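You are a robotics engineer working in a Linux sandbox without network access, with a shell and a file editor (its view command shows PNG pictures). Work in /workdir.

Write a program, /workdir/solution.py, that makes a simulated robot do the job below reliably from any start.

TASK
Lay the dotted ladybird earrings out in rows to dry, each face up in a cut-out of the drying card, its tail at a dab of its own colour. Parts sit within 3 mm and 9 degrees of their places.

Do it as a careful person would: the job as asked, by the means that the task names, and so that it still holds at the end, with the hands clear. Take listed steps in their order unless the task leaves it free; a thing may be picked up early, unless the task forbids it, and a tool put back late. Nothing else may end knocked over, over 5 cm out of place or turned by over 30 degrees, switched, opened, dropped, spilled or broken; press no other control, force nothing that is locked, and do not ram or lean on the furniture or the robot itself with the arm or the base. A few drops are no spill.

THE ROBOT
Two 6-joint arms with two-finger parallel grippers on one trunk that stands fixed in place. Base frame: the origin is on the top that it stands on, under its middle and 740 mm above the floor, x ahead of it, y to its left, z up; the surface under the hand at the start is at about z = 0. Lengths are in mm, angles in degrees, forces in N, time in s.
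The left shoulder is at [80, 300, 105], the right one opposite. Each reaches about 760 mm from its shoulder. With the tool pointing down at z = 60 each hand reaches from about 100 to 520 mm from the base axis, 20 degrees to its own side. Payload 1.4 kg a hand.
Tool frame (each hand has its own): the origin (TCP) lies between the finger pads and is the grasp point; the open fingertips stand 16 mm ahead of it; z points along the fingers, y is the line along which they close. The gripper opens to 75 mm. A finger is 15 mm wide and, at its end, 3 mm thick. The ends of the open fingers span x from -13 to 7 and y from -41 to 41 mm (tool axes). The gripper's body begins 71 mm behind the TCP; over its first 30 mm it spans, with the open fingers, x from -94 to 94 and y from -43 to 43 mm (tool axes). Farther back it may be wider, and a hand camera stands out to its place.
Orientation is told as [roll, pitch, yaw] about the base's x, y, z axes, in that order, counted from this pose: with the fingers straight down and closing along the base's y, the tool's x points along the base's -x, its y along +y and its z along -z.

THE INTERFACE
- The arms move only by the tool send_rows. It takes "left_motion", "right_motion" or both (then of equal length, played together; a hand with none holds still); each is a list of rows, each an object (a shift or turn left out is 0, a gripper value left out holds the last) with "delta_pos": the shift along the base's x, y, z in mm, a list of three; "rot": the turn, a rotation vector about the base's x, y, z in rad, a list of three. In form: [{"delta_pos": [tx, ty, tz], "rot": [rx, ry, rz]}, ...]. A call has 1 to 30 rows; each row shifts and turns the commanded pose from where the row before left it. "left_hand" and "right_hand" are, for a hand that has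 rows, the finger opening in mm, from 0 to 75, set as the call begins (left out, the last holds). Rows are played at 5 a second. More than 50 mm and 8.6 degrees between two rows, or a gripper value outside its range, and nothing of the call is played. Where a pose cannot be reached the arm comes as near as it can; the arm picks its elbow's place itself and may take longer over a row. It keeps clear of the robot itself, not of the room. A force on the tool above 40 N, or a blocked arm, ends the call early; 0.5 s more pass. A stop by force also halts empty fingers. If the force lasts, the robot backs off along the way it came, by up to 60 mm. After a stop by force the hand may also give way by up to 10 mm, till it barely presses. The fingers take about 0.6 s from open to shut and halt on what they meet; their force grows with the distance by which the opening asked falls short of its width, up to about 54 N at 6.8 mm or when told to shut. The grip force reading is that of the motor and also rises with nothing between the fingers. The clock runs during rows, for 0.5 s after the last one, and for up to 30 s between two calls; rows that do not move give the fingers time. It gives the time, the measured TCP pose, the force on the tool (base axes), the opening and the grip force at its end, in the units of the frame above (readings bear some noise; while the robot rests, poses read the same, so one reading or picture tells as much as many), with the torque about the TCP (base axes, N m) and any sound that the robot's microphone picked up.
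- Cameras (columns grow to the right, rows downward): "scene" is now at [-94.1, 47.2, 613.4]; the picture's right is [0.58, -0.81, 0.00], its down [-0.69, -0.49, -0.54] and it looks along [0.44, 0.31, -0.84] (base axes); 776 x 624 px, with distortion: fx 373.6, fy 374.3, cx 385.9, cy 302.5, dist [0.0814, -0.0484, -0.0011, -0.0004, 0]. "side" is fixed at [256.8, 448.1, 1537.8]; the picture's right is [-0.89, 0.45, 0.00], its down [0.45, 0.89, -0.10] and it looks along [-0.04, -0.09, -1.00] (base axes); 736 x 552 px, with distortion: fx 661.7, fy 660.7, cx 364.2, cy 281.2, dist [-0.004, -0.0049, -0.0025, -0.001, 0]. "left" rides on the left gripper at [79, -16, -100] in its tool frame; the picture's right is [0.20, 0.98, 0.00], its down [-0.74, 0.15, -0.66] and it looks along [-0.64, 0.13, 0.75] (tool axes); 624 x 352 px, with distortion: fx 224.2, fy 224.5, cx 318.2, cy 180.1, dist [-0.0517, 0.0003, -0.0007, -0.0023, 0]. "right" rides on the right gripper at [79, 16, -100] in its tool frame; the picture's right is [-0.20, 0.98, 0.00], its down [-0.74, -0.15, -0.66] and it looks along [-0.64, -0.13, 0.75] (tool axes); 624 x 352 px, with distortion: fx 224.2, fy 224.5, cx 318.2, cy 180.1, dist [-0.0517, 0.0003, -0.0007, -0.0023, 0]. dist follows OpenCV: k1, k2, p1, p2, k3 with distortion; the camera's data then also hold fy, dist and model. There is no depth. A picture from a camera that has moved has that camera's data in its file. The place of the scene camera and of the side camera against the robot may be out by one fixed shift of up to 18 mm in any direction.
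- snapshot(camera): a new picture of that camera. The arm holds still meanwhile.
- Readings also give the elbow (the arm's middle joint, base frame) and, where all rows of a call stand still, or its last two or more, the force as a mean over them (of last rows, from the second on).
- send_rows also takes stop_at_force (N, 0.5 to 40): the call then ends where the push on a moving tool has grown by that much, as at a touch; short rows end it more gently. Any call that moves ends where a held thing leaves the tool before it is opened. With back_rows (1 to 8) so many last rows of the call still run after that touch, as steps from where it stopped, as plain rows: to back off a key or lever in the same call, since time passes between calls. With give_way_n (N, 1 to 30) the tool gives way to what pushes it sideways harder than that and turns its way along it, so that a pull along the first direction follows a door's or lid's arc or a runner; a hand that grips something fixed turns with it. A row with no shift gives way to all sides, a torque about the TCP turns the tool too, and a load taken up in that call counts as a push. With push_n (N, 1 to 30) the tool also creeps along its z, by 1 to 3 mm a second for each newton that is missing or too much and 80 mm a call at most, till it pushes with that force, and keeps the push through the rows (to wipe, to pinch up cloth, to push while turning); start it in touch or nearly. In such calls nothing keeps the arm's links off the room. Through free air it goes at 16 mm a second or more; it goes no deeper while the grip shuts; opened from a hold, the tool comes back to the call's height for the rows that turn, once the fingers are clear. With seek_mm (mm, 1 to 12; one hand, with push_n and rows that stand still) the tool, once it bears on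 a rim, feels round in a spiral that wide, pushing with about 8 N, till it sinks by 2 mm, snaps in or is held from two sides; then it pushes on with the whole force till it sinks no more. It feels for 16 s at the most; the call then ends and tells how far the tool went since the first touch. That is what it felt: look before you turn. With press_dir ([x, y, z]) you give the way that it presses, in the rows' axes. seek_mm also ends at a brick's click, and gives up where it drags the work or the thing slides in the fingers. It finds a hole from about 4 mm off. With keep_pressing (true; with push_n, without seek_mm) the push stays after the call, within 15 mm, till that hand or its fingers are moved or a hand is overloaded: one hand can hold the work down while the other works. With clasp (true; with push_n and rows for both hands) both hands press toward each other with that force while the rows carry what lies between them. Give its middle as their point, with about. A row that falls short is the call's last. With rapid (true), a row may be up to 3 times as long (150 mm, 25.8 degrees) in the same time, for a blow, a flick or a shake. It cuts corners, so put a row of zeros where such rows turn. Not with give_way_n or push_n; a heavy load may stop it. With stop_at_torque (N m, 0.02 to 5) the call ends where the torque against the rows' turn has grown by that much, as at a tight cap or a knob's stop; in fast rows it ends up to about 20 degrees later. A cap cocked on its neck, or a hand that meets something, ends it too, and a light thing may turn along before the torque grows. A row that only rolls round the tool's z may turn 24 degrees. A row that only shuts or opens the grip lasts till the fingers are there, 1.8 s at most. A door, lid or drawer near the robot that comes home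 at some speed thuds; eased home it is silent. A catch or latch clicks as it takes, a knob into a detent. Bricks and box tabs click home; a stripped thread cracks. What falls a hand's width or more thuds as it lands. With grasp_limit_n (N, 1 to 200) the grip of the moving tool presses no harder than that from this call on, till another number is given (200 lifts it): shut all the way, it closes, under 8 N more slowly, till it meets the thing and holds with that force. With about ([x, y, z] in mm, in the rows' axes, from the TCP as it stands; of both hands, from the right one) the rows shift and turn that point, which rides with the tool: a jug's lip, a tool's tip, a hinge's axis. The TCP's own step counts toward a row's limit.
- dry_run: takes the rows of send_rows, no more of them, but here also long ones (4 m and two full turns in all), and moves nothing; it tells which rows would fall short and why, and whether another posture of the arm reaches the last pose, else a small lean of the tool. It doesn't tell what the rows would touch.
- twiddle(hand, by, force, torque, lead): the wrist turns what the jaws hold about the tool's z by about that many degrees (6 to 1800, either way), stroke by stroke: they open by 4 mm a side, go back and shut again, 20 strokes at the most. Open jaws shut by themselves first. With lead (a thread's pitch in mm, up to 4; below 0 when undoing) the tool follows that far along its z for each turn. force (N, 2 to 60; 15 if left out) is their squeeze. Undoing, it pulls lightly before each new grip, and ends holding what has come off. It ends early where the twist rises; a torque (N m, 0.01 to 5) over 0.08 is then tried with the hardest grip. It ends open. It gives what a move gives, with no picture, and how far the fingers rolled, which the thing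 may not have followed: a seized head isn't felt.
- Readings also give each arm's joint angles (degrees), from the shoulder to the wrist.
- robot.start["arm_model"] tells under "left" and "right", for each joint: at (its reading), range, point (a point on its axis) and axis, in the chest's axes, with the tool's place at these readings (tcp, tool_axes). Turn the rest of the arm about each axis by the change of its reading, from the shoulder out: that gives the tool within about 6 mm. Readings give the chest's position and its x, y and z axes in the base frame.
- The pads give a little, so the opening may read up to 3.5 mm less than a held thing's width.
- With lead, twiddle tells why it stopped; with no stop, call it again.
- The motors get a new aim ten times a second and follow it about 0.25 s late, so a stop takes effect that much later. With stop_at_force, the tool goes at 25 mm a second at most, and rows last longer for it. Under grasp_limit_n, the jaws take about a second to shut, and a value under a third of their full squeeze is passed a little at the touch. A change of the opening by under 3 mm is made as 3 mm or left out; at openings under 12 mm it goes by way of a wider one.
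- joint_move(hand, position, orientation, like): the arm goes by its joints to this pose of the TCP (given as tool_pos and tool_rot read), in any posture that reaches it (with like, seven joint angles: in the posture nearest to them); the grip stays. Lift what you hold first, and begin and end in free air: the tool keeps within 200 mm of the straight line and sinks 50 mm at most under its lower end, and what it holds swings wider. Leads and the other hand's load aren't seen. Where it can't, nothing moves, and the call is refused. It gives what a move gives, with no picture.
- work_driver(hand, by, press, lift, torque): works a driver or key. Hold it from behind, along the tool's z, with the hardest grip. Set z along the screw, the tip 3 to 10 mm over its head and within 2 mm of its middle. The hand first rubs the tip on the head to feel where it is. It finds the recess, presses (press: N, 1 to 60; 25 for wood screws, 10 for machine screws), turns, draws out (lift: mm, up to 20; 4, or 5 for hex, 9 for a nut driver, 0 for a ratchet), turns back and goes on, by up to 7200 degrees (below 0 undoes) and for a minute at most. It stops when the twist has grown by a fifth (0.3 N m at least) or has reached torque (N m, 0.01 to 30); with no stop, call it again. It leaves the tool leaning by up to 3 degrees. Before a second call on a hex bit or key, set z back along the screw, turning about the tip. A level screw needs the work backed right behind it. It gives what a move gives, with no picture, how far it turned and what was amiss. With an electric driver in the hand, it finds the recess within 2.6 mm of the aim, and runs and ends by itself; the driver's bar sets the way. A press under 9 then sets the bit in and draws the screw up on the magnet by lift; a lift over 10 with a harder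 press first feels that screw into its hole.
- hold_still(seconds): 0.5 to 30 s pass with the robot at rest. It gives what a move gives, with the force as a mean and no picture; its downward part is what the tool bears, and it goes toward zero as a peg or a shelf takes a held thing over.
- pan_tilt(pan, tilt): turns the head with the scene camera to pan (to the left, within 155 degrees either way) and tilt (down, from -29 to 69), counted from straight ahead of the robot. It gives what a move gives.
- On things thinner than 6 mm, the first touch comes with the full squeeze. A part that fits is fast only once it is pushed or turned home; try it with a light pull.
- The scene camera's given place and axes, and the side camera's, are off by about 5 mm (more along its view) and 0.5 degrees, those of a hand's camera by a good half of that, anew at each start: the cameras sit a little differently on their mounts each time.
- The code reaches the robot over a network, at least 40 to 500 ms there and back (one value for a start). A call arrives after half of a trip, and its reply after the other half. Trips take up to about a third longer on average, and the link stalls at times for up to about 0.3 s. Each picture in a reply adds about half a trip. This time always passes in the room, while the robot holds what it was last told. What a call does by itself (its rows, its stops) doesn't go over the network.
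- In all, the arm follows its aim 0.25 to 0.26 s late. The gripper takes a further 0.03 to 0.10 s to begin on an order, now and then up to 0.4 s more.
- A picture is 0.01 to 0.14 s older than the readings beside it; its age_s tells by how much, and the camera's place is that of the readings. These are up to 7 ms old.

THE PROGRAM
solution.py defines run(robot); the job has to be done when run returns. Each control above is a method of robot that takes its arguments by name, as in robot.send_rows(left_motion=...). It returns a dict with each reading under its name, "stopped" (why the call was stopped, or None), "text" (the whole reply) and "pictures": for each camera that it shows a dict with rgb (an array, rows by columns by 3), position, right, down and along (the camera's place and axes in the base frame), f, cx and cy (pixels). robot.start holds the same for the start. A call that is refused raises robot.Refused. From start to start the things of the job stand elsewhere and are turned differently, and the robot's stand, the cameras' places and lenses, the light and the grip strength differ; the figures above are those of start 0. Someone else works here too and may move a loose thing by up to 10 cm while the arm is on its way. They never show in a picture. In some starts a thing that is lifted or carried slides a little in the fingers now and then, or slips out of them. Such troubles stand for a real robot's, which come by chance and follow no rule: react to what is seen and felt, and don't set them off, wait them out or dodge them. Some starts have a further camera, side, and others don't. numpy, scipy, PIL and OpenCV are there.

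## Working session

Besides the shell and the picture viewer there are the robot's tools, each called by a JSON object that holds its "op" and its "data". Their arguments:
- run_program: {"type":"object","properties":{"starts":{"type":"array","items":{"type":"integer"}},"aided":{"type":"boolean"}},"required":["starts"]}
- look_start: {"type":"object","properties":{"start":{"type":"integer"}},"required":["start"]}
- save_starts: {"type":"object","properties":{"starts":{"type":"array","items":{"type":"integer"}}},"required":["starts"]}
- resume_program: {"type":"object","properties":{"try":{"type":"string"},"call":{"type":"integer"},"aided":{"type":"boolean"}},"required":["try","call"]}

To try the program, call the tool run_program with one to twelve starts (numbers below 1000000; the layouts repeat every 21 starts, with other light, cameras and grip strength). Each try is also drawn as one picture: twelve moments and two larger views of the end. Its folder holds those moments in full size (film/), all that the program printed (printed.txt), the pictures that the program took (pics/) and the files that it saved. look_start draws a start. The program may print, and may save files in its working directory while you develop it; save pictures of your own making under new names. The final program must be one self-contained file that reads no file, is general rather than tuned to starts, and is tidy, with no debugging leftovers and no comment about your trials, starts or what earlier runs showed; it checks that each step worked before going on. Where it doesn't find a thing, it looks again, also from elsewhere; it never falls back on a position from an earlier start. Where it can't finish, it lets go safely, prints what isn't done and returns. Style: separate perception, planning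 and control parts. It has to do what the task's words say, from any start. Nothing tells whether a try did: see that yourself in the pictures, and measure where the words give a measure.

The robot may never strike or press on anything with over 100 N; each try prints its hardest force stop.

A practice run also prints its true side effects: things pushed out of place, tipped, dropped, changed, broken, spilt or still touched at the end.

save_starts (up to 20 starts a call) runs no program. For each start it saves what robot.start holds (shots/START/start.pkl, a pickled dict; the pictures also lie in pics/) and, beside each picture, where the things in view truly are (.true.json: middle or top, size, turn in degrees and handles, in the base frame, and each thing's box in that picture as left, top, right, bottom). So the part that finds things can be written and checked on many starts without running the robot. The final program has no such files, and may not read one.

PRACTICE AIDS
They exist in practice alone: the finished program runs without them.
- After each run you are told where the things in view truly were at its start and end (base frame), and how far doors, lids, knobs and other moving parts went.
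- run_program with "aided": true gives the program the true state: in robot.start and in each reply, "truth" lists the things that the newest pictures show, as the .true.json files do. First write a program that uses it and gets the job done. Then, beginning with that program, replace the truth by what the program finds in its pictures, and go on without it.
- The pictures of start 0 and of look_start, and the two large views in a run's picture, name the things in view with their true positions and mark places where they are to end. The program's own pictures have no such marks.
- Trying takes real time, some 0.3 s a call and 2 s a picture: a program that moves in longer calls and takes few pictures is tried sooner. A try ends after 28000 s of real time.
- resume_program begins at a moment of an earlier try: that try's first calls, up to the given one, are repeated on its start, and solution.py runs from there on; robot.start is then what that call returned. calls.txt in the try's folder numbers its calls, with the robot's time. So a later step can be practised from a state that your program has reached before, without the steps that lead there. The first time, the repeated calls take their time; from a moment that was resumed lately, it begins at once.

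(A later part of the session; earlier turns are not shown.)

```bash
cd /workdir; cat src/10_geometry.py src/15_hand.py
```

```text
# ======================================================================================
# Geometry: poses, cameras and the arm's kinematics
# ======================================================================================

def axis_turn(axis, angle):
    """Rotation matrices about coordinate axis 0, 1 or 2; angle may be an array."""
    angle = np.asarray(angle, float)
    i, j = (axis + 1) % 3, (axis + 2) % 3
    m = np.zeros(angle.shape + (3, 3))
    m[..., axis, axis] = 1.0
    m[..., i, i] = m[..., j, j] = np.cos(angle)
    m[..., j, i] = np.sin(angle)
    m[..., i, j] = -np.sin(angle)
    return m


def pose(turn=np.eye(3), place=(0.0, 0.0, 0.0)):
    """4x4 poses from rotation matrices and positions (both may be batches)."""
    turn, place = np.asarray(turn, float), np.asarray(place, float)
    m = np.zeros(np.broadcast_shapes(turn.shape[:-2], place.shape[:-1]) + (4, 4))
    m[..., :3, :3], m[..., :3, 3], m[..., 3, 3] = turn, place, 1.0
    return m


def flat_pose(x, y, yaw, z=0.0):
    x, y, yaw, z = np.broadcast_arrays(x, y, yaw, z)
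    return pose(axis_turn(2, yaw), np.stack([x, y, z], -1))


def step_pose(step):
    """The pose of a six-vector: shift, then rotation vector."""
    step = np.asarray(step, float)
    return pose(Rotation.from_rotvec(step[..., 3:]).as_matrix(), step[..., :3])


def pose_step(m):
    return np.concatenate([m[..., :3, 3], Rotation.from_matrix(m[..., :3, :3]).as_rotvec()], -1)


def inverse(m):
    turn = np.swapaxes(m[..., :3, :3], -1, -2)
    return pose(turn, -(turn @ m[..., :3, 3:])[..., 0])


def apply(m, points):
    return points @ np.swapaxes(m[..., :3, :3], -1, -2) + m[..., None, :3, 3]


def raised(m, height):
    return pose(place=(0.0, 0.0, height)) @ m


def yaw_of(m):
    return np.arctan2(m[..., 1, 0], m[..., 0, 0])


def tilt_of(m):
    return np.arccos(np.clip(m[..., 2, 2], -1.0, 1.0))


def wrapped(angle):
    return (angle + np.pi) % (2 * np.pi) - np.pi


def apart(a, b):
    """Level distance between two poses."""
    return np.linalg.norm(a[..., :2, 3] - b[..., :2, 3], axis=-1)


def levelled(m, z):
    return flat_pose(m[0, 3], m[1, 3], yaw_of(m), z)


def to_segment(points, a, b):
    way = b - a
    part = np.clip(((points - a) * way).sum(-1) / (way * way).sum(-1), 0, 1)
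    return np.linalg.norm(points - a - part[..., None] * way, axis=-1)


def to_box(points, half):
    """Distance from a box round the origin; negative inside it."""
    out = np.abs(points) - half
    return np.linalg.norm(np.maximum(out, 0), axis=-1) + np.minimum(out.max(-1), 0)


def disk(radius):
    size = 2 * max(1, int(round(radius))) + 1
    return cv2.getStructuringElement(cv2.MORPH_ELLIPSE, (size, size))


class Picture:
    """An image with its lens, the camera pose as read, and the best estimate of that pose.

    neutral is the bare table's colour in it; hidden tells which points of the camera's frame
    lie behind the robot.
    """

    def __init__(self, data):
        self.rgb = np.asarray(data["rgb"], np.float32)
        self.focal = np.array([data["f"], data.get("fy", data["f"])], float)
        self.centre = np.array([data["cx"], data["cy"]], float)
        self.dist = np.array(data.get("dist", np.zeros(5)), float)
        axes = np.array([data["right"], data["down"], data["along"]], float).T
        self.read_pose = pose(Rotation.from_matrix(axes).as_matrix(), data["position"])
        self.pose = self.read_pose
        self.neutral = np.median(self.rgb.reshape(-1, 3), 0)
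        self.hidden = lambda points: np.zeros(points.shape[:-1], bool)

    def pixels(self, points):
        """Pixels of points given in the camera's frame; far outside if they are not in front."""
        depth = np.maximum(points[..., 2], 1e-3)
        x, y = points[..., 0] / depth, points[..., 1] / depth
        k1, k2, p1, p2, k3 = self.dist
        r2 = x * x + y * y
        gain = 1 + r2 * (k1 + r2 * (k2 + r2 * k3))
        uv = np.stack([x * gain + 2 * p1 * x * y + p2 * (r2 + 2 * x * x),
                       y * gain + p1 * (r2 + 2 * y * y) + 2 * p2 * x * y], -1)
        widest = 1.35 * np.linalg.norm(self.centre / self.focal)
        return np.where((r2 < widest ** 2)[..., None], uv * self.focal + self.centre, -1e4)

    def project(self, points):
        return self.pixels(apply(inverse(self.pose), points))

    def inside(self, uv, margin=2):
        size = np.array(self.rgb.shape[1::-1])
        return np.all((uv >= margin) & (uv <= size - 1 - margin), -1)

    def shows(self, points, margin=2):
        """Which points, given in the camera's frame, are in view."""
        clear = self.inside(self.pixels(points), margin)
        clear[clear] = ~self.hidden(points[clear])
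        return clear


def sample(image, uv):
    """Bilinear samples of an image at pixels of any array shape."""
    flat = np.asarray(uv, np.float32).reshape(-1, 2)
    layers = image[None] if image.ndim == 2 else np.moveaxis(image, -1, 0)
    values = [ndimage.map_coordinates(layer, flat.T[::-1], order=1, mode="nearest")
              for layer in layers]
    return np.stack(values, -1).reshape(uv.shape[:-1] + image.shape[2:])


class TopView:
    """Pictures laid on a level plane, white-balanced; each cell comes from the one that faces it best."""

    def __init__(self, pictures, middle, half, scale, z):
        self.scale, self.corner = scale, np.asarray(middle) - half
        rows, columns = np.indices((2 * np.asarray(half)[::-1] / scale).astype(int) + 1)
        self.points = np.dstack([self.corner[0] + scale * columns, self.corner[1] + scale * rows, z + 0 * rows])
        self.rgb = np.ones(rows.shape + (3,), np.float32)
        self.source, facing = np.full(rows.shape, -1), np.zeros(rows.shape)
        for index, picture in enumerate(pictures):
            points = apply(inverse(picture.pose), self.points)
            cosine = points[..., 2] / np.linalg.norm(points, axis=-1)
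            better = cosine > facing
            better[better] = picture.shows(points[better])
            self.rgb[better] = sample(picture.rgb, picture.pixels(points[better])) / picture.neutral
            self.source[better], facing[better] = index, cosine[better]
        self.valid = self.source >= 0

    def blurred(self, image, width):
        """The mean over the valid cells within about width mm."""
        weight = self.valid.astype(np.float32).reshape(self.valid.shape + (1,) * (image.ndim - 2))
        total, weight = (cv2.GaussianBlur(np.float32(layers), (0, 0), width / self.scale).reshape(layers.shape)
                         for layers in (image * weight, weight))
        return total / np.maximum(weight, 1e-3)

    def cells(self, points):
        """Row and column indices of the cells nearest to these points."""
        at = np.rint((np.asarray(points)[..., :2] - self.corner) / self.scale).astype(int)
        return tuple(np.clip(at[..., 1 - k], 0, size - 1) for k, size in enumerate(self.valid.shape))


TOOL_DOWN = np.diag([-1.0, 1.0, -1.0])
WRIST_TO_TCP = np.array([44.3, 0.0, 166.2])
TIP_DEPTH = 16.0
TIP = np.array([0.0, 0.0, TIP_DEPTH])


class Kinematics:
    """One arm. Its joints: azimuth, shoulder, elbow, wrist pitch, wrist lean, tool roll."""

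    SHOULDER, UPPER, FORE, BEND, WRIST = 20.0, 264.0, 252.24, np.arctan2(60.0, 245.0), 74.0

    def __init__(self, start, hand):
        model = start["arm_model"][hand]
        self.base = np.array(model["point"][0][:2] + [round(start["chest position"][2])], float)
        limits = rad(np.array(model["range"], float)[[0, 1, 3, 4, 5, 6]])
        limits[0] = np.sort(limits[0] * np.sign(model["axis"][0][2]))
        limits[4] -= np.pi / 2
        self.low, self.high = limits.T

    def frames(self, q):
        """Poses of upper arm, forearm, wrist link and tool for joint angles q (may be a batch)."""
        q = np.asarray(q, float)

        def link(turn, length=0.0, offset=0.0):
            return pose(turn, (offset, 0.0, length))

        upper = (pose(axis_turn(2, q[..., 0]), self.base)
                 @ link(axis_turn(1, q[..., 1]), offset=self.SHOULDER))
        fore = upper @ link(axis_turn(1, q[..., 2] - self.BEND), self.UPPER)
        wrist = fore @ link(axis_turn(1, q[..., 3] + self.BEND), self.FORE)
        tool = (wrist @ link(axis_turn(0, q[..., 4]) @ axis_turn(2, q[..., 5]), self.WRIST)
                @ pose(place=WRIST_TO_TCP))
        return upper, fore, wrist, tool

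    def tool(self, q):
        return self.frames(q)[3]

    def stance(self, q):
        """Postures as azimuth, the wrist's reach, the fingertips' height, pitch, lean and roll."""
        tool = self.tool(q)
        wrist = tool[..., :3, 3] - tool[..., :3, :3] @ WRIST_TO_TCP - self.base
        return np.stack([q[..., 0], np.hypot(wrist[..., 0], wrist[..., 1]), (tool @ np.r_[TIP, 1])[..., 2],
                         q[..., 1:4].sum(-1), q[..., 4], q[..., 5]], -1)

    def posture(self, stance):
        """Joint angles for stances, elbow up; NaN where one is out of reach."""
        azimuth, reach, height, pitch, lean, roll = np.moveaxis(stance, -1, 0)
        drop = (axis_turn(1, pitch) @ axis_turn(0, lean) @ axis_turn(2, roll) @ (WRIST_TO_TCP + TIP))[..., 2]
        out = reach - self.SHOULDER - self.WRIST * np.sin(pitch)
        up = height - drop - self.base[2] - self.WRIST * np.cos(pitch)
        cosine = (out ** 2 + up ** 2 - self.UPPER ** 2 - self.FORE ** 2) / (2 * self.UPPER * self.FORE)
        bend = np.arccos(np.where(np.abs(cosine) <= 1, cosine, np.nan))
        shoulder = np.arctan2(out, up) - np.arctan2(self.FORE * np.sin(bend),
                                                    self.UPPER + self.FORE * np.cos(bend))
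        elbow = bend + self.BEND
        return np.stack([azimuth, shoulder, elbow, pitch - shoulder - elbow, lean, roll], -1)

    def joints(self, tool):
        """Joint angles for tool poses."""
        wrist = tool[..., :3, 3] - tool[..., :3, :3] @ WRIST_TO_TCP - self.base
        azimuth = np.arctan2(wrist[..., 1], wrist[..., 0])
        m = axis_turn(2, -azimuth) @ tool[..., :3, :3]
        return self.posture(np.stack([
            azimuth, np.hypot(wrist[..., 0], wrist[..., 1]), (tool @ np.r_[TIP, 1])[..., 2],
            np.arctan2(m[..., 0, 2], m[..., 2, 2]) % (2 * np.pi), -np.arcsin(np.clip(m[..., 1, 2], -1, 1)),
            np.arctan2(m[..., 1, 0], m[..., 1, 1])], -1))

    def slack(self, q):
        """The least angle to a joint's end or to a stretched elbow; negative if out of reach."""
        room = np.minimum(q - self.low, self.high - q).min(-1)
        return np.nan_to_num(np.minimum(room, q[..., 2] - self.BEND - rad(12)), nan=-1.0)


# The robot's own bulk. Capsules are (one end, other end, radius), spheres (x, y, z, radius).

MAST = (np.array([-10.0, 0.0, 0.0]), np.array([-150.0, 0.0, 560.0]), 38.0)
MAST_FOOT = (np.array([-28.0, 0.0, 44.0]), np.array([0.0, 0.0, 38.0]), 53.0)
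PLATE_HALF = np.array([36.0, 101.0])
STAND = (np.array([0.0, -68.0, 43.0]), np.array([0.0, 68.0, 43.0]), 45.0)      # from the middle of the plate
UPPER_ARM = (np.array([8.0, 0.0, 33.0]), np.array([-44.0, 0.0, 254.0]), 42.0)   # in its own frame
SHOULDER_RADIUS = 47.0
WRIST_SPHERES = np.array([(-65.0, 0, 74, 36), (0, 0, 0, 38), (0, 0, 40, 35)])
FINGERTIP_SPHERES = 8          # so many of the hand's spheres, the first, may rest on the table
FORE_SPHERES = np.array([(-8.0, 0, 0, 55), (-50, 0, 15, 48), (-35, 0, 85, 40), (-22, 0, 145, 38), (-10, 0, 200, 36)])


def hand_spheres(opening, lens):
    """Spheres that fill the hand, in the tool frame; lens is the camera's place there."""
    inner = opening / 2
    wide = max(inner + 30, 45)
    fingers = [(x, side * (inner + out), z, radius)
               for xs, out, z, radius in (((-4, 4), 1.7, 13.5, 2.5), ((-12, 2), 2.5, 2, 4),
                                          ((-22, 2), 4, -12, 6), ((-42, 0), 13, -43, 11))
               for x in xs for side in (-1, 1)]
    slab = [(x, y, -72, 16) for x in (-82, -44, -6) for y in np.linspace(16 - wide, wide - 16, 4)]
    corners = [(-89, y, -55, 5) for y in (-36, 0, 36)]
    motor = [(-44, 0, z, 32) for z in (-105, -135, -170)]
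    camera = [(lens[0] + 5, 1.2 * lens[1], lens[2] - 14, 18), (25, lens[1] / 2, -115, 10), (52, lens[1], -112, 10)]
    return np.array(fingers + corners + slab + motor + camera, float)


def arm_capsules(kinematics, q):
    """Capsules that enclose an arm at these joint angles."""
    upper, fore, wrist, tool = kinematics.frames(q)
    shoulder, elbow, lens = upper[:3, 3], fore[:3, 3], apply(tool, np.array([[85.0, 0, -110]]))[0]
    knuckle = apply(fore, FORE_SPHERES[1:2, :3])[0]
    palm, motor = apply(tool, np.array([[-40.0, 0, -68], -WRIST_TO_TCP]))
    return [(kinematics.base * (1, 1, 0), shoulder, SHOULDER_RADIUS), (shoulder, (shoulder + elbow) / 2, 36.0),
            ((shoulder + 2 * elbow) / 3, elbow, 55.0), (elbow, knuckle, 55.0), (knuckle, wrist[:3, 3], 42.0),
            (wrist[:3, 3], motor, 42.0), (motor, apply(wrist, WRIST_SPHERES[:1, :3])[0], 42.0),
            (motor, palm, 65.0), (palm, tool[:3, 3], 42.0), (palm, lens, 35.0)]


# ======================================================================================
# Perception: the hand in its own camera
# ======================================================================================
# Cross-sections of a finger in the tool frame: z, far x, near x, thickness.

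FINGER = np.array([(-48.0, -34.0, 6.2, 22.5), (-12.0, -27.8, 6.4, 7.3), (TIP_DEPTH, -6.4, 5.85, 2.6)])
FINGER_GAP = 0.35


def finger_section(z):
    return [np.interp(z, FINGER[:, 0], column) for column in FINGER.T[1:]]


def hand_cover(mount, opening, margin=1.0):
    """A test of which points, given in the camera's frame, the hand hides."""
    eye, x = mount[:3, 3], np.linspace(7.0, -35.0, 15)

    def hidden(points):
        way = apply(mount, points) - eye
        part = (x - eye[0]) / np.minimum(way[..., :1], -1e-3)
        y, z = np.abs(eye[1] + part * way[..., 1:2]), eye[2] + part * way[..., 2:]
        far, _, thickness = finger_section(z)
        depth = y - opening / 2 - FINGER_GAP
        finger = (z < TIP_DEPTH + margin) & (x > far - margin) & (depth > -margin) & (depth < thickness + margin)
        body = (z < FINGER[0, 0] + 2) & (y < 65)
        return ((finger | body) & (part < 1)).any(-1)

    return hidden


def finger_outline(opening):
    """Points on the outline of the wide-open fingers, and the way out of the finger at each."""
    z = np.arange(-11.0, 15.1, 1.5)
    far, near, thickness = finger_section(z)
    points, ways = [], []
    for side in (-1, 1):
        inner = side * (opening / 2 + FINGER_GAP)
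        points += [np.c_[far, np.full(len(z), inner), z], np.c_[near, inner + side * thickness, z],
                   np.tile((near[-1], inner + side * thickness[-1] / 2, TIP_DEPTH), (4, 1))]
        ways += [np.tile((0, -side, 0), (len(z), 1)), np.tile((0, side, 0), (len(z), 1)),
                 np.tile((0.7, 0, 0.7), (4, 1))]
    return np.vstack(points), np.vstack(ways)


def find_fingertips(pictures, mount, opening):
    """The middle between the fingertips in the camera's frame, from pictures of unlike backgrounds."""
    image = cv2.GaussianBlur(np.percentile([p.rgb.mean(-1) for p in pictures], 75, 0), (0, 0), 0.6)
    points, ways = finger_outline(opening)
    seen = inverse(mount)
    shifts = np.stack(np.meshgrid(*[np.arange(-6.0, 6.1)] * 3), -1).reshape(-1, 3)
    best = np.zeros(3)
    for step, width in ((1.2, 1.2), (0.3, 0.6), (0.08, 0.6)):
        trials = best + step * shifts
        outer, inner = (sample(image, pictures[0].pixels(apply(seen, points + way) + trials[:, None]))
                        for way in (width * ways, -width * ways))
        best = trials[(outer - inner).sum(1).argmax()]
    return apply(seen, TIP[None])[0] + best
```

```bash
cd /workdir; cat src/30_earring.py src/45_scene.py
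```

```text
# ======================================================================================
# Perception: the earrings
# ======================================================================================
# Earring frame: origin in the middle of the body's underside, x toward the hook, z up.

DOME_MIDDLE, DOME_HALF = np.array([0.0, 0.0, 4.5]), np.array([10.2, 8.3, 5.0])
RIM_HALF = np.array([11.0, 9.0])
MARKS = ((-5.7, 2.95, 1.3, 1.3), (-1.47, 5.15, 1.3, 1.25), (3.1, 3.55, 1.3, 1.3),   # x, |y| and half axes:
         (8.4, 0.0, 2.0, 3.9), (-3.0, 0.0, 9.0, 0.3))                               # dots, head and seam
HOOK_CORNERS = np.array([(11.1, 2.5), (15.0, 5.0), (29.2, 4.9), (32.05, 2.1)])
HOOK_HEIGHT = 0.6


def dome_points(step=0.9, blur=0.55):
    """Points on the dome, and how much paint, rather than black, shows round each."""
    x, y = np.meshgrid(np.arange(-12, 12.01, 0.1), np.arange(-9.9, 9.91, 0.1))
    black = np.any([np.hypot((x - mx) / a, (np.abs(y) - my) / b) < 1 for mx, my, a, b in MARKS], 0)
    paint = ndimage.gaussian_filter(1.0 - black, 10 * blur)
    x, y, paint = (grid[::round(10 * step), ::round(10 * step)] for grid in (x, y, paint))
    out = np.hypot(x / DOME_HALF[0], y / DOME_HALF[1])
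    inside = out < 0.95
    return np.c_[x[inside], y[inside], DOME_MIDDLE[2] + DOME_HALF[2] * np.sqrt(1 - out[inside] ** 2)], paint[inside]


def hook_points():
    """Points along the wire loop."""
    corners = HOOK_CORNERS
    parts = ((0, (0.5,)), (1, np.linspace(0.05, 0.95, 8)), (2, (0.3, 0.7)))
    half = [corners[i] + part * (corners[i + 1] - corners[i]) for i, along in parts for part in along]
    half += [corners[3] * (1, part) for part in (0.25, 0.75)]
    return np.array([(x, side * y, HOOK_HEIGHT) for x, y in half for side in (-1, 1)])


DOME, DOME_PAINT = dome_points()
HOOK = hook_points()
RIM = np.array([(*RIM_HALF * (np.cos(angle), np.sin(angle)), 3.6) for angle in np.arange(32) * np.pi / 16])
PAINT_CHANNELS = np.float32([(1.0, -0.3, -0.3), (0.5, 0.5, -0.5), (-0.3, 1.0, -0.3), (0.3, 0.35, 0.35)])
PAINT_HUES = np.float32([(0.67, 0.17, 0.16), (0.5, 0.4, 0.1), (0.27, 0.53, 0.2), (0.33, 0.33, 0.34)])
GOLD_HUE = np.float32([0.45, 0.32, 0.23])


def hue_of(rgb):
    return (rgb + 0.02) / (rgb + 0.02).sum(-1, keepdims=True)


def behind_dome(points, eye, size=0.98):
    """Whether the dome stands between the eye and these points (earring frame)."""
    start, way = (points - DOME_MIDDLE) / DOME_HALF, (eye[..., None, :] - points) / DOME_HALF
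    nearest = np.maximum(-(start * way).sum(-1) / (way * way).sum(-1), 0)
    return np.linalg.norm(start + nearest[..., None] * way, axis=-1) < size


def with_domes(picture, poses):
    """The picture, with what lies behind earrings at these poses counted as hidden."""
    frames = [inverse(m) @ picture.pose for m in poses]
    covered = copy(picture)
    covered.hidden = lambda points: np.any(
        [picture.hidden(points)] + [behind_dome(apply(m, points), m[:3, 3], 1.2) for m in frames], 0)
    return covered


@dataclass
class EarringFit:
    seen: np.ndarray          # the earring's pose in the camera's frame
    colour: int               # the colour that its paint comes nearest to
    pattern: float            # how well dots, seam and head match, up to 1
    score: float              # the same with what outline and hook add

    @property
    def sound(self):
        """Whether this is an earring, seen from its face."""
        return self.pattern > 0.45 and self.score > 0.92


class EarringView:
    """The part of a picture round an earring of some colour, as evidence for its parts."""

    ZOOM = 3
    WEIGHTS = (1.0, 0.4, 0.5)
    STEPS = np.r_[[0.1] * 3, [0.005] * 3]

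    def __init__(self, picture, seen, colour):
        self.picture = picture
        middle = apply(seen, DOME_MIDDLE[None])
        self.scale = self.ZOOM * picture.focal[0] / middle[0, 2]
        reach = int(55 * self.scale / self.ZOOM)
        at = np.clip(picture.pixels(middle)[0], 0, np.array(picture.rgb.shape[1::-1]) - 1).astype(int)
        self.corner = np.maximum(at - reach, 0)
        crop = picture.rgb[self.corner[1]:at[1] + reach, self.corner[0]:at[0] + reach] / np.float32(picture.neutral)
        rgb = np.maximum(cv2.resize(crop, None, fx=self.ZOOM, fy=self.ZOOM, interpolation=cv2.INTER_CUBIC), 0)
        self.marks = np.maximum(self.blurred(rgb @ PAINT_CHANNELS[colour], 0.3), 0) + 0.01
        hue = hue_of(self.blurred(rgb, 0.4))
        to_paint, to_gold = (np.linalg.norm(hue - other, axis=-1) for other in (PAINT_HUES[colour], GOLD_HUE))
        self.paint = 2 * to_gold / (to_paint + to_gold)
        light = np.log(self.blurred(rgb, 0.25) + 0.12)
        wire = np.tanh(np.maximum(self.ridges(light[..., 0] - light[..., 2], 1.5) / 0.2,
                                  self.ridges(light[..., 0], 1.2) / 0.4))
        self.wire, self.wide_wire = 1.3 * self.blurred(wire, 0.4), 1.9 * self.blurred(wire, 0.9)

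    def blurred(self, image, width):
        return cv2.GaussianBlur(image, (0, 0), width * self.scale)

    def ridges(self, image, radius):
        return cv2.morphologyEx(image, cv2.MORPH_TOPHAT, disk(radius * self.scale))

    def visible(self, seen):
        """The points of dome, rim and hook that show at this pose, and the dome's pattern at its points."""
        eye = inverse(seen)[:3, 3]
        normals = (DOME - DOME_MIDDLE) / DOME_HALF ** 2
        facing = normals @ eye / np.linalg.norm(normals, axis=1) / np.linalg.norm(eye)
        shown = self.picture.shows(apply(seen, np.vstack([DOME, RIM, HOOK])))
        dome, rim, hook = np.split(shown, np.cumsum([len(DOME), len(RIM)]))
        dome &= facing > 0.2
        hook &= ~behind_dome(HOOK + (0, 0, 0.4), eye, 1.05)
        rim &= ~behind_dome(RIM, eye, 1.05)
        return DOME[dome], RIM[rim], HOOK[hook], DOME_PAINT[dome], facing[dome]

    def evidence(self, seen, steps, visible, rough=False):
        """How clearly pattern, outline and hook show at the poses that these small steps lead to."""
        dome, rim, hook, paint, facing = visible
        if len(dome) < 40 or len(rim) < 4:
            return np.zeros((len(steps), 3))
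        trials = seen @ step_pose(np.vstack([np.zeros(6), np.diag(self.STEPS)]))
        uv = (self.picture.pixels(apply(trials, np.vstack([dome, rim, hook]))) - self.corner + 0.5) * self.ZOOM - 0.5
        uv = np.float32(uv[0] + np.tensordot(steps / self.STEPS, uv[1:] - uv[0], 1))
        on_dome, on_rim, on_hook = np.split(uv, np.cumsum([len(dome), len(rim)]), 1)

        def look_up(image, at):
            return cv2.remap(image, np.ascontiguousarray(at), None, cv2.INTER_LINEAR, borderMode=cv2.BORDER_REPLICATE)

        x, y, z = (dome / DOME_HALF).T
        weights = np.sqrt(facing / facing.sum())
        shading = np.linalg.qr(weights[:, None] * np.c_[np.ones(len(x)), x, y, z, x * x, x * y])[0]
        marks = look_up(self.marks, on_dome)
        marks = weights * np.log(np.vstack([paint, marks / marks.mean(1, keepdims=True)]) + 0.5)
        marks -= marks @ shading @ shading.T
        pattern = marks[1:] @ marks[0] / np.sqrt((marks[0] @ marks[0]) * ((marks[1:] ** 2).sum(1) + 0.03 ** 2))
        inner = facing * (paint > 0.9)
        outline = look_up(self.paint, on_dome) @ inner / inner.sum() - look_up(self.paint, on_rim).mean(1)
        wire = look_up(self.wide_wire if rough else self.wire, on_hook).sum(1) if len(hook) else np.zeros(len(steps))
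        return np.c_[pattern, outline, wire / max(len(hook), 14)]

    def search(self, seen, reach, yaws):
        """The best poses, with unlike yaws, among shifts up to reach in the earring's own plane."""
        shifts = np.arange(-reach, reach + 0.1, 1.0)
        steps = np.array([(x, y, 0, 0, 0, 0) for x in shifts for y in shifts if np.hypot(x, y) < reach + 1])
        found = []
        for yaw in yaws:
            turned = seen @ flat_pose(0, 0, yaw)
            scores = self.evidence(turned, steps, self.visible(turned), True) @ self.WEIGHTS
            found.append((scores.max(), yaw, turned @ step_pose(steps[scores.argmax()])))
        best = []
        for _, yaw, m in sorted(found, key=lambda entry: -entry[0]):
            if all(abs(wrapped(yaw - other)) > rad(20) for other, _ in best):
                best.append((yaw, m))
        return [m for _, m in best[:2]]

    def refine(self, seen, spread):
        """Climb to the best pose; spread says how freely each of its six numbers may change."""
        rng, spread = np.random.default_rng(0), np.asarray(spread, float)
        visible, mean = self.visible(seen), np.zeros(6)
        cover = np.diag(np.minimum(spread, [0.8] * 3 + [rad(3)] * 3) ** 2)
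        for _ in range(10):
            steps = rng.multivariate_normal(mean, cover, 200)
            scores = self.evidence(seen @ step_pose(mean), steps - mean, visible) @ self.WEIGHTS
            scores -= 0.004 * ((steps / np.maximum(spread, 1e-6)) ** 2).sum(1)
            best = steps[np.argsort(-scores)[:30]]
            cover = (best - mean).T @ (best - mean) / len(best)
            mean = best.mean(0)
        return self.judge(seen @ step_pose(mean))

    def judge(self, seen):
        visible = self.visible(seen)
        evidence = self.evidence(seen, np.zeros((1, 6)), visible)[0]
        points = visible[0] if len(visible[0]) else DOME
        rgb = np.median(sample(self.picture.rgb, self.picture.pixels(apply(seen, points))), 0)
        colour = np.linalg.norm(hue_of(rgb / self.picture.neutral) - PAINT_HUES, axis=1).argmin()
        return EarringFit(seen, int(colour), evidence[0], evidence @ self.WEIGHTS)


def fit_lying(picture, guess, colour, reach=5, yaws=rad(np.arange(0, 360, 6))):
    """Fit an earring that lies flat and face up near guess, a level pose; None if none shows there."""
    seen = inverse(picture.pose) @ guess
    if not picture.inside(picture.pixels(apply(seen, DOME_MIDDLE[None])), 8)[0]:
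        return None
    view = EarringView(picture, seen, colour)
    fits = [view.refine(start, (5, 5, 0, 0, 0, rad(20))) for start in view.search(seen, reach, yaws)]
    return max((fit for fit in fits if fit.sound and fit.colour == colour),
               key=lambda fit: fit.score, default=None)


# ======================================================================================
# Perception: what is known of the scene
# ======================================================================================

SEATS = pose(place=SLOT_TAILS + (12.15, 0.0, -SLOT_DEPTH))
SEAT_PLAY = np.array([2.0, 2.0, rad(4)])


@dataclass(eq=False)
class Earring:
    """An earring that isn't seated yet."""
    place: np.ndarray
    colour: int
    checked: bool = False     # whether a hand's camera has shown how it lies
    handled: int = 0


class Scene:
    """The card, the earrings and the room, kept up to date from pictures."""

    def __init__(self):
        self.card = self.room = self.unseen = None
        self.head = HeadModel()
        self.votes = np.zeros((len(DABS), len(COLOURS)))
        self.filled = np.zeros(len(DABS), bool)
        self.loose, self.false_spots, self.neutrals = [], [], {}

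    @property
    def dabs(self):
        return np.where(self.votes.any(1), self.votes.argmax(1), -1)

    @property
    def seated(self):
        return self.card @ SEATS[self.filled]

    def open_slots(self, colour):
        return np.flatnonzero((self.dabs == colour) & ~self.filled)

    def from_card(self, points):
        return to_box(apply(inverse(self.card), np.atleast_2d(points))[..., :2], CARD_HALF)

    def resting(self, m):
        """The level pose on the table or on the card below this pose."""
        return levelled(m, CARD_TOP if self.from_card(m[:3, 3])[0] < 0 else 0.0)

    def others(self, earring=None):
        """The poses of all known earrings but this one."""
        return np.array([other.place for other in self.loose if other is not earring]
                        + list(self.seated)).reshape(-1, 4, 4)

    def count_dabs(self, picture, seen):
        read = read_dabs(picture, seen)
        shown = np.flatnonzero((read >= 0) & ~self.filled)
        self.votes[shown, read[shown]] += 1

    def balance(self, picture, camera):
        """Set the picture's neutral colour from the bare table in it, else from the camera's last picture."""
        colour = table_colour(picture, self.card)
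        if colour is not None:
            self.neutrals[camera] = colour
        picture.neutral = self.neutrals.get(camera, picture.neutral)

    def find_card(self, pictures):
        """Search scene pictures of the whole table for the card; returns whether it was found."""
        rough = search_card(pictures, (280.0, 0.0), (220.0, 620.0), rad(np.arange(0, 360, 4)))
        fits = [(settle_card(with_domes(picture, rough @ SEATS[self.filled]), inverse(picture.pose) @ rough, self.dabs),
                 picture) for picture in pictures]
        fits = sorted(((fit, picture) for fit, picture in fits if fit and fit.count > 120 and fit.share > 0.5),
                      key=lambda entry: -entry[0].count)
        if not fits:
            return False
        fit, picture = fits[0]
        if self.card is None:
            self.head.calibrate([(each.read_pose, other.seen) for other, each in fits
                                 if apart(each.pose @ other.seen, picture.pose @ fit.seen) < 30])
        card = levelled(self.head.camera(picture.read_pose) @ fit.seen, CARD_TOP)
        if self.card is None or not same_place(card, self.card):
            self.card = card
        self.count_dabs(picture, fit.seen)
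        return True

    def survey(self, pictures, extra):
        """Map the room and list the earrings from scene pictures; the extra ones only add earrings."""
        for picture in [*pictures, *extra]:
            picture.pose = self.head.camera(picture.read_pose)
        tops = [TopView(group, TABLE_MIDDLE, TABLE_HALF, 2.5, 3.0) for group in (pictures, extra) if group]
        spots = [spot for top in tops for spot in find_spots(top) if lies_on_table(top, spot[0])]
        eye = np.mean([each.pose[:3, 3] for each in pictures], 0)
        self.room = Room(tops[0], eye, self.card, [place for place, _ in spots])
        self.unseen = ~np.any([ndimage.binary_erosion(top.valid, iterations=4) for top in tops], 0)
        self.add_spots(spots)

    def add_spots(self, spots):
        """List the spots on the table that no known earring accounts for."""
        for place, colour in spots:
            here = flat_pose(*place[:2], 0.0)
            listed = np.array([*self.others(), *self.false_spots]).reshape(-1, 4, 4)
            if self.room.is_table(place) and self.from_card(place)[0] > 4 and np.all(apart(listed, here) > 20):
                self.loose.append(Earring(here, int(colour)))

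    def trusted(self, picture, fit):
        return (fit is not None and fit.count > 70 and fit.share > 0.5
                and dab_votes(picture, fit.seen, self.dabs) >= 2)

    def sight_card(self, picture, search):
        """The card's pose in the frame of a hand's camera whose own pose is only roughly known, or None."""
        card = self.card
        if search:
            card = search_card([picture], card[:2, 3], (60.0, 60.0), yaw_of(card) + rad(np.arange(-10, 11, 2)))
        fit = settle_card(with_domes(picture, self.seated), inverse(picture.pose) @ card, self.dabs)
        if not self.trusted(picture, fit) or fit.count < 130:
            return None
        self.count_dabs(picture, fit.seen)
        return fit.seen

    def track_card(self, picture, held=None):
        """The card's pose as a hand's picture shows it near its last place; None if it isn't there."""
        picture = with_domes(picture, [*self.seated] + ([] if held is None else [held]))
        seen = inverse(picture.pose) @ self.card
        fit = fit_card(picture, seen, (8, 6, 4, 2.5, 2))
        if not self.trusted(picture, fit):
            fit = settle_card(picture, seen, self.dabs)
            if not self.trusted(picture, fit):
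                return None
        self.card = levelled(picture.pose @ fit.seen, CARD_TOP)
        return picture.pose @ fit.seen

    def unlisted(self, picture, middle, spare=None):
        """Yield the fits of the earrings in a hand's picture that aren't listed, or are the spare one;
        those nearest to middle, a pose, come first."""
        top = TopView([picture], middle[:2, 3], (140.0, 140.0), 2.0, middle[2, 3] + 5)
        known = [*self.others(spare), *self.card @ pose(place=DABS)]
        guesses = [(self.resting(pose(place=place)), colour) for place, colour in find_spots(top)
                   if self.room.is_table(place) and apart(np.array(known), pose(place=place)).min() > 9]
        if spare is not None:
            guesses.append((spare.place, spare.colour))
        for guess, colour in sorted(guesses, key=lambda entry: apart(entry[0], middle))[:8]:
            fit = fit_lying(picture, guess, colour, 6)
            if fit and np.all(apart(self.others(spare), picture.pose @ fit.seen) > 12):
                yield fit

    def find_earring(self, picture, earring):
        """Bring an earring's pose up to date from a hand's picture; returns whether it was found."""
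        earring.checked = False
        for fit in self.unlisted(picture, earring.place, earring):
            place = self.resting(picture.pose @ fit.seen)
            if fit.colour == earring.colour or apart(place, earring.place) < 15:
                earring.place, earring.colour, earring.checked = place, fit.colour, True
                break
        return earring.checked

    def scan(self, picture, place):
        """List the earrings that a hand's picture shows round a place."""
        for fit in self.unlisted(picture, self.resting(pose(place=place))):
            self.loose.append(Earring(self.resting(picture.pose @ fit.seen), fit.colour))

    def reopen(self, slot):
        """Count a cut-out as open, and have it looked at for what may lie there."""
        self.filled[slot] = False
        self.loose.append(Earring(self.resting(self.card @ SEATS[slot]), self.dabs[slot]))

    def slot_under(self, earring):
        """The open cut-out of its colour in or on which an earring lies, or None."""
        return next((slot for slot in self.open_slots(earring.colour)
                     if apart(self.card @ SEATS[slot], earring.place) < 8), None)

    def is_seated(self, picture, card, slot):
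        """Whether a picture, which shows the card at this pose, shows an earring lying right in a cut-out."""
        seat = card @ SEATS[slot]
        fit = fit_lying(picture, seat, self.dabs[slot], 4, rad(np.arange(-10, 11, 5)))
        if fit is None:
            return False
        miss = pose_step(inverse(seat) @ picture.pose @ fit.seen)[[0, 1, 5]]
        return np.all(np.abs(miss) < SEAT_PLAY)


def same_place(a, b, shift=8.0, turn=rad(2.5)):
    return apart(a, b) < shift and abs(wrapped(yaw_of(a) - yaw_of(b))) < turn


def fit_held(picture, mount, held, colour):
    """Refine a held earring's pose in the tool frame; None if it doesn't show there."""
    seen = inverse(mount) @ held
    fit = EarringView(picture, seen, colour).refine(seen, (3, 1, 0, 0, 0, rad(8)))
    return mount @ fit.seen if fit.sound else None
```

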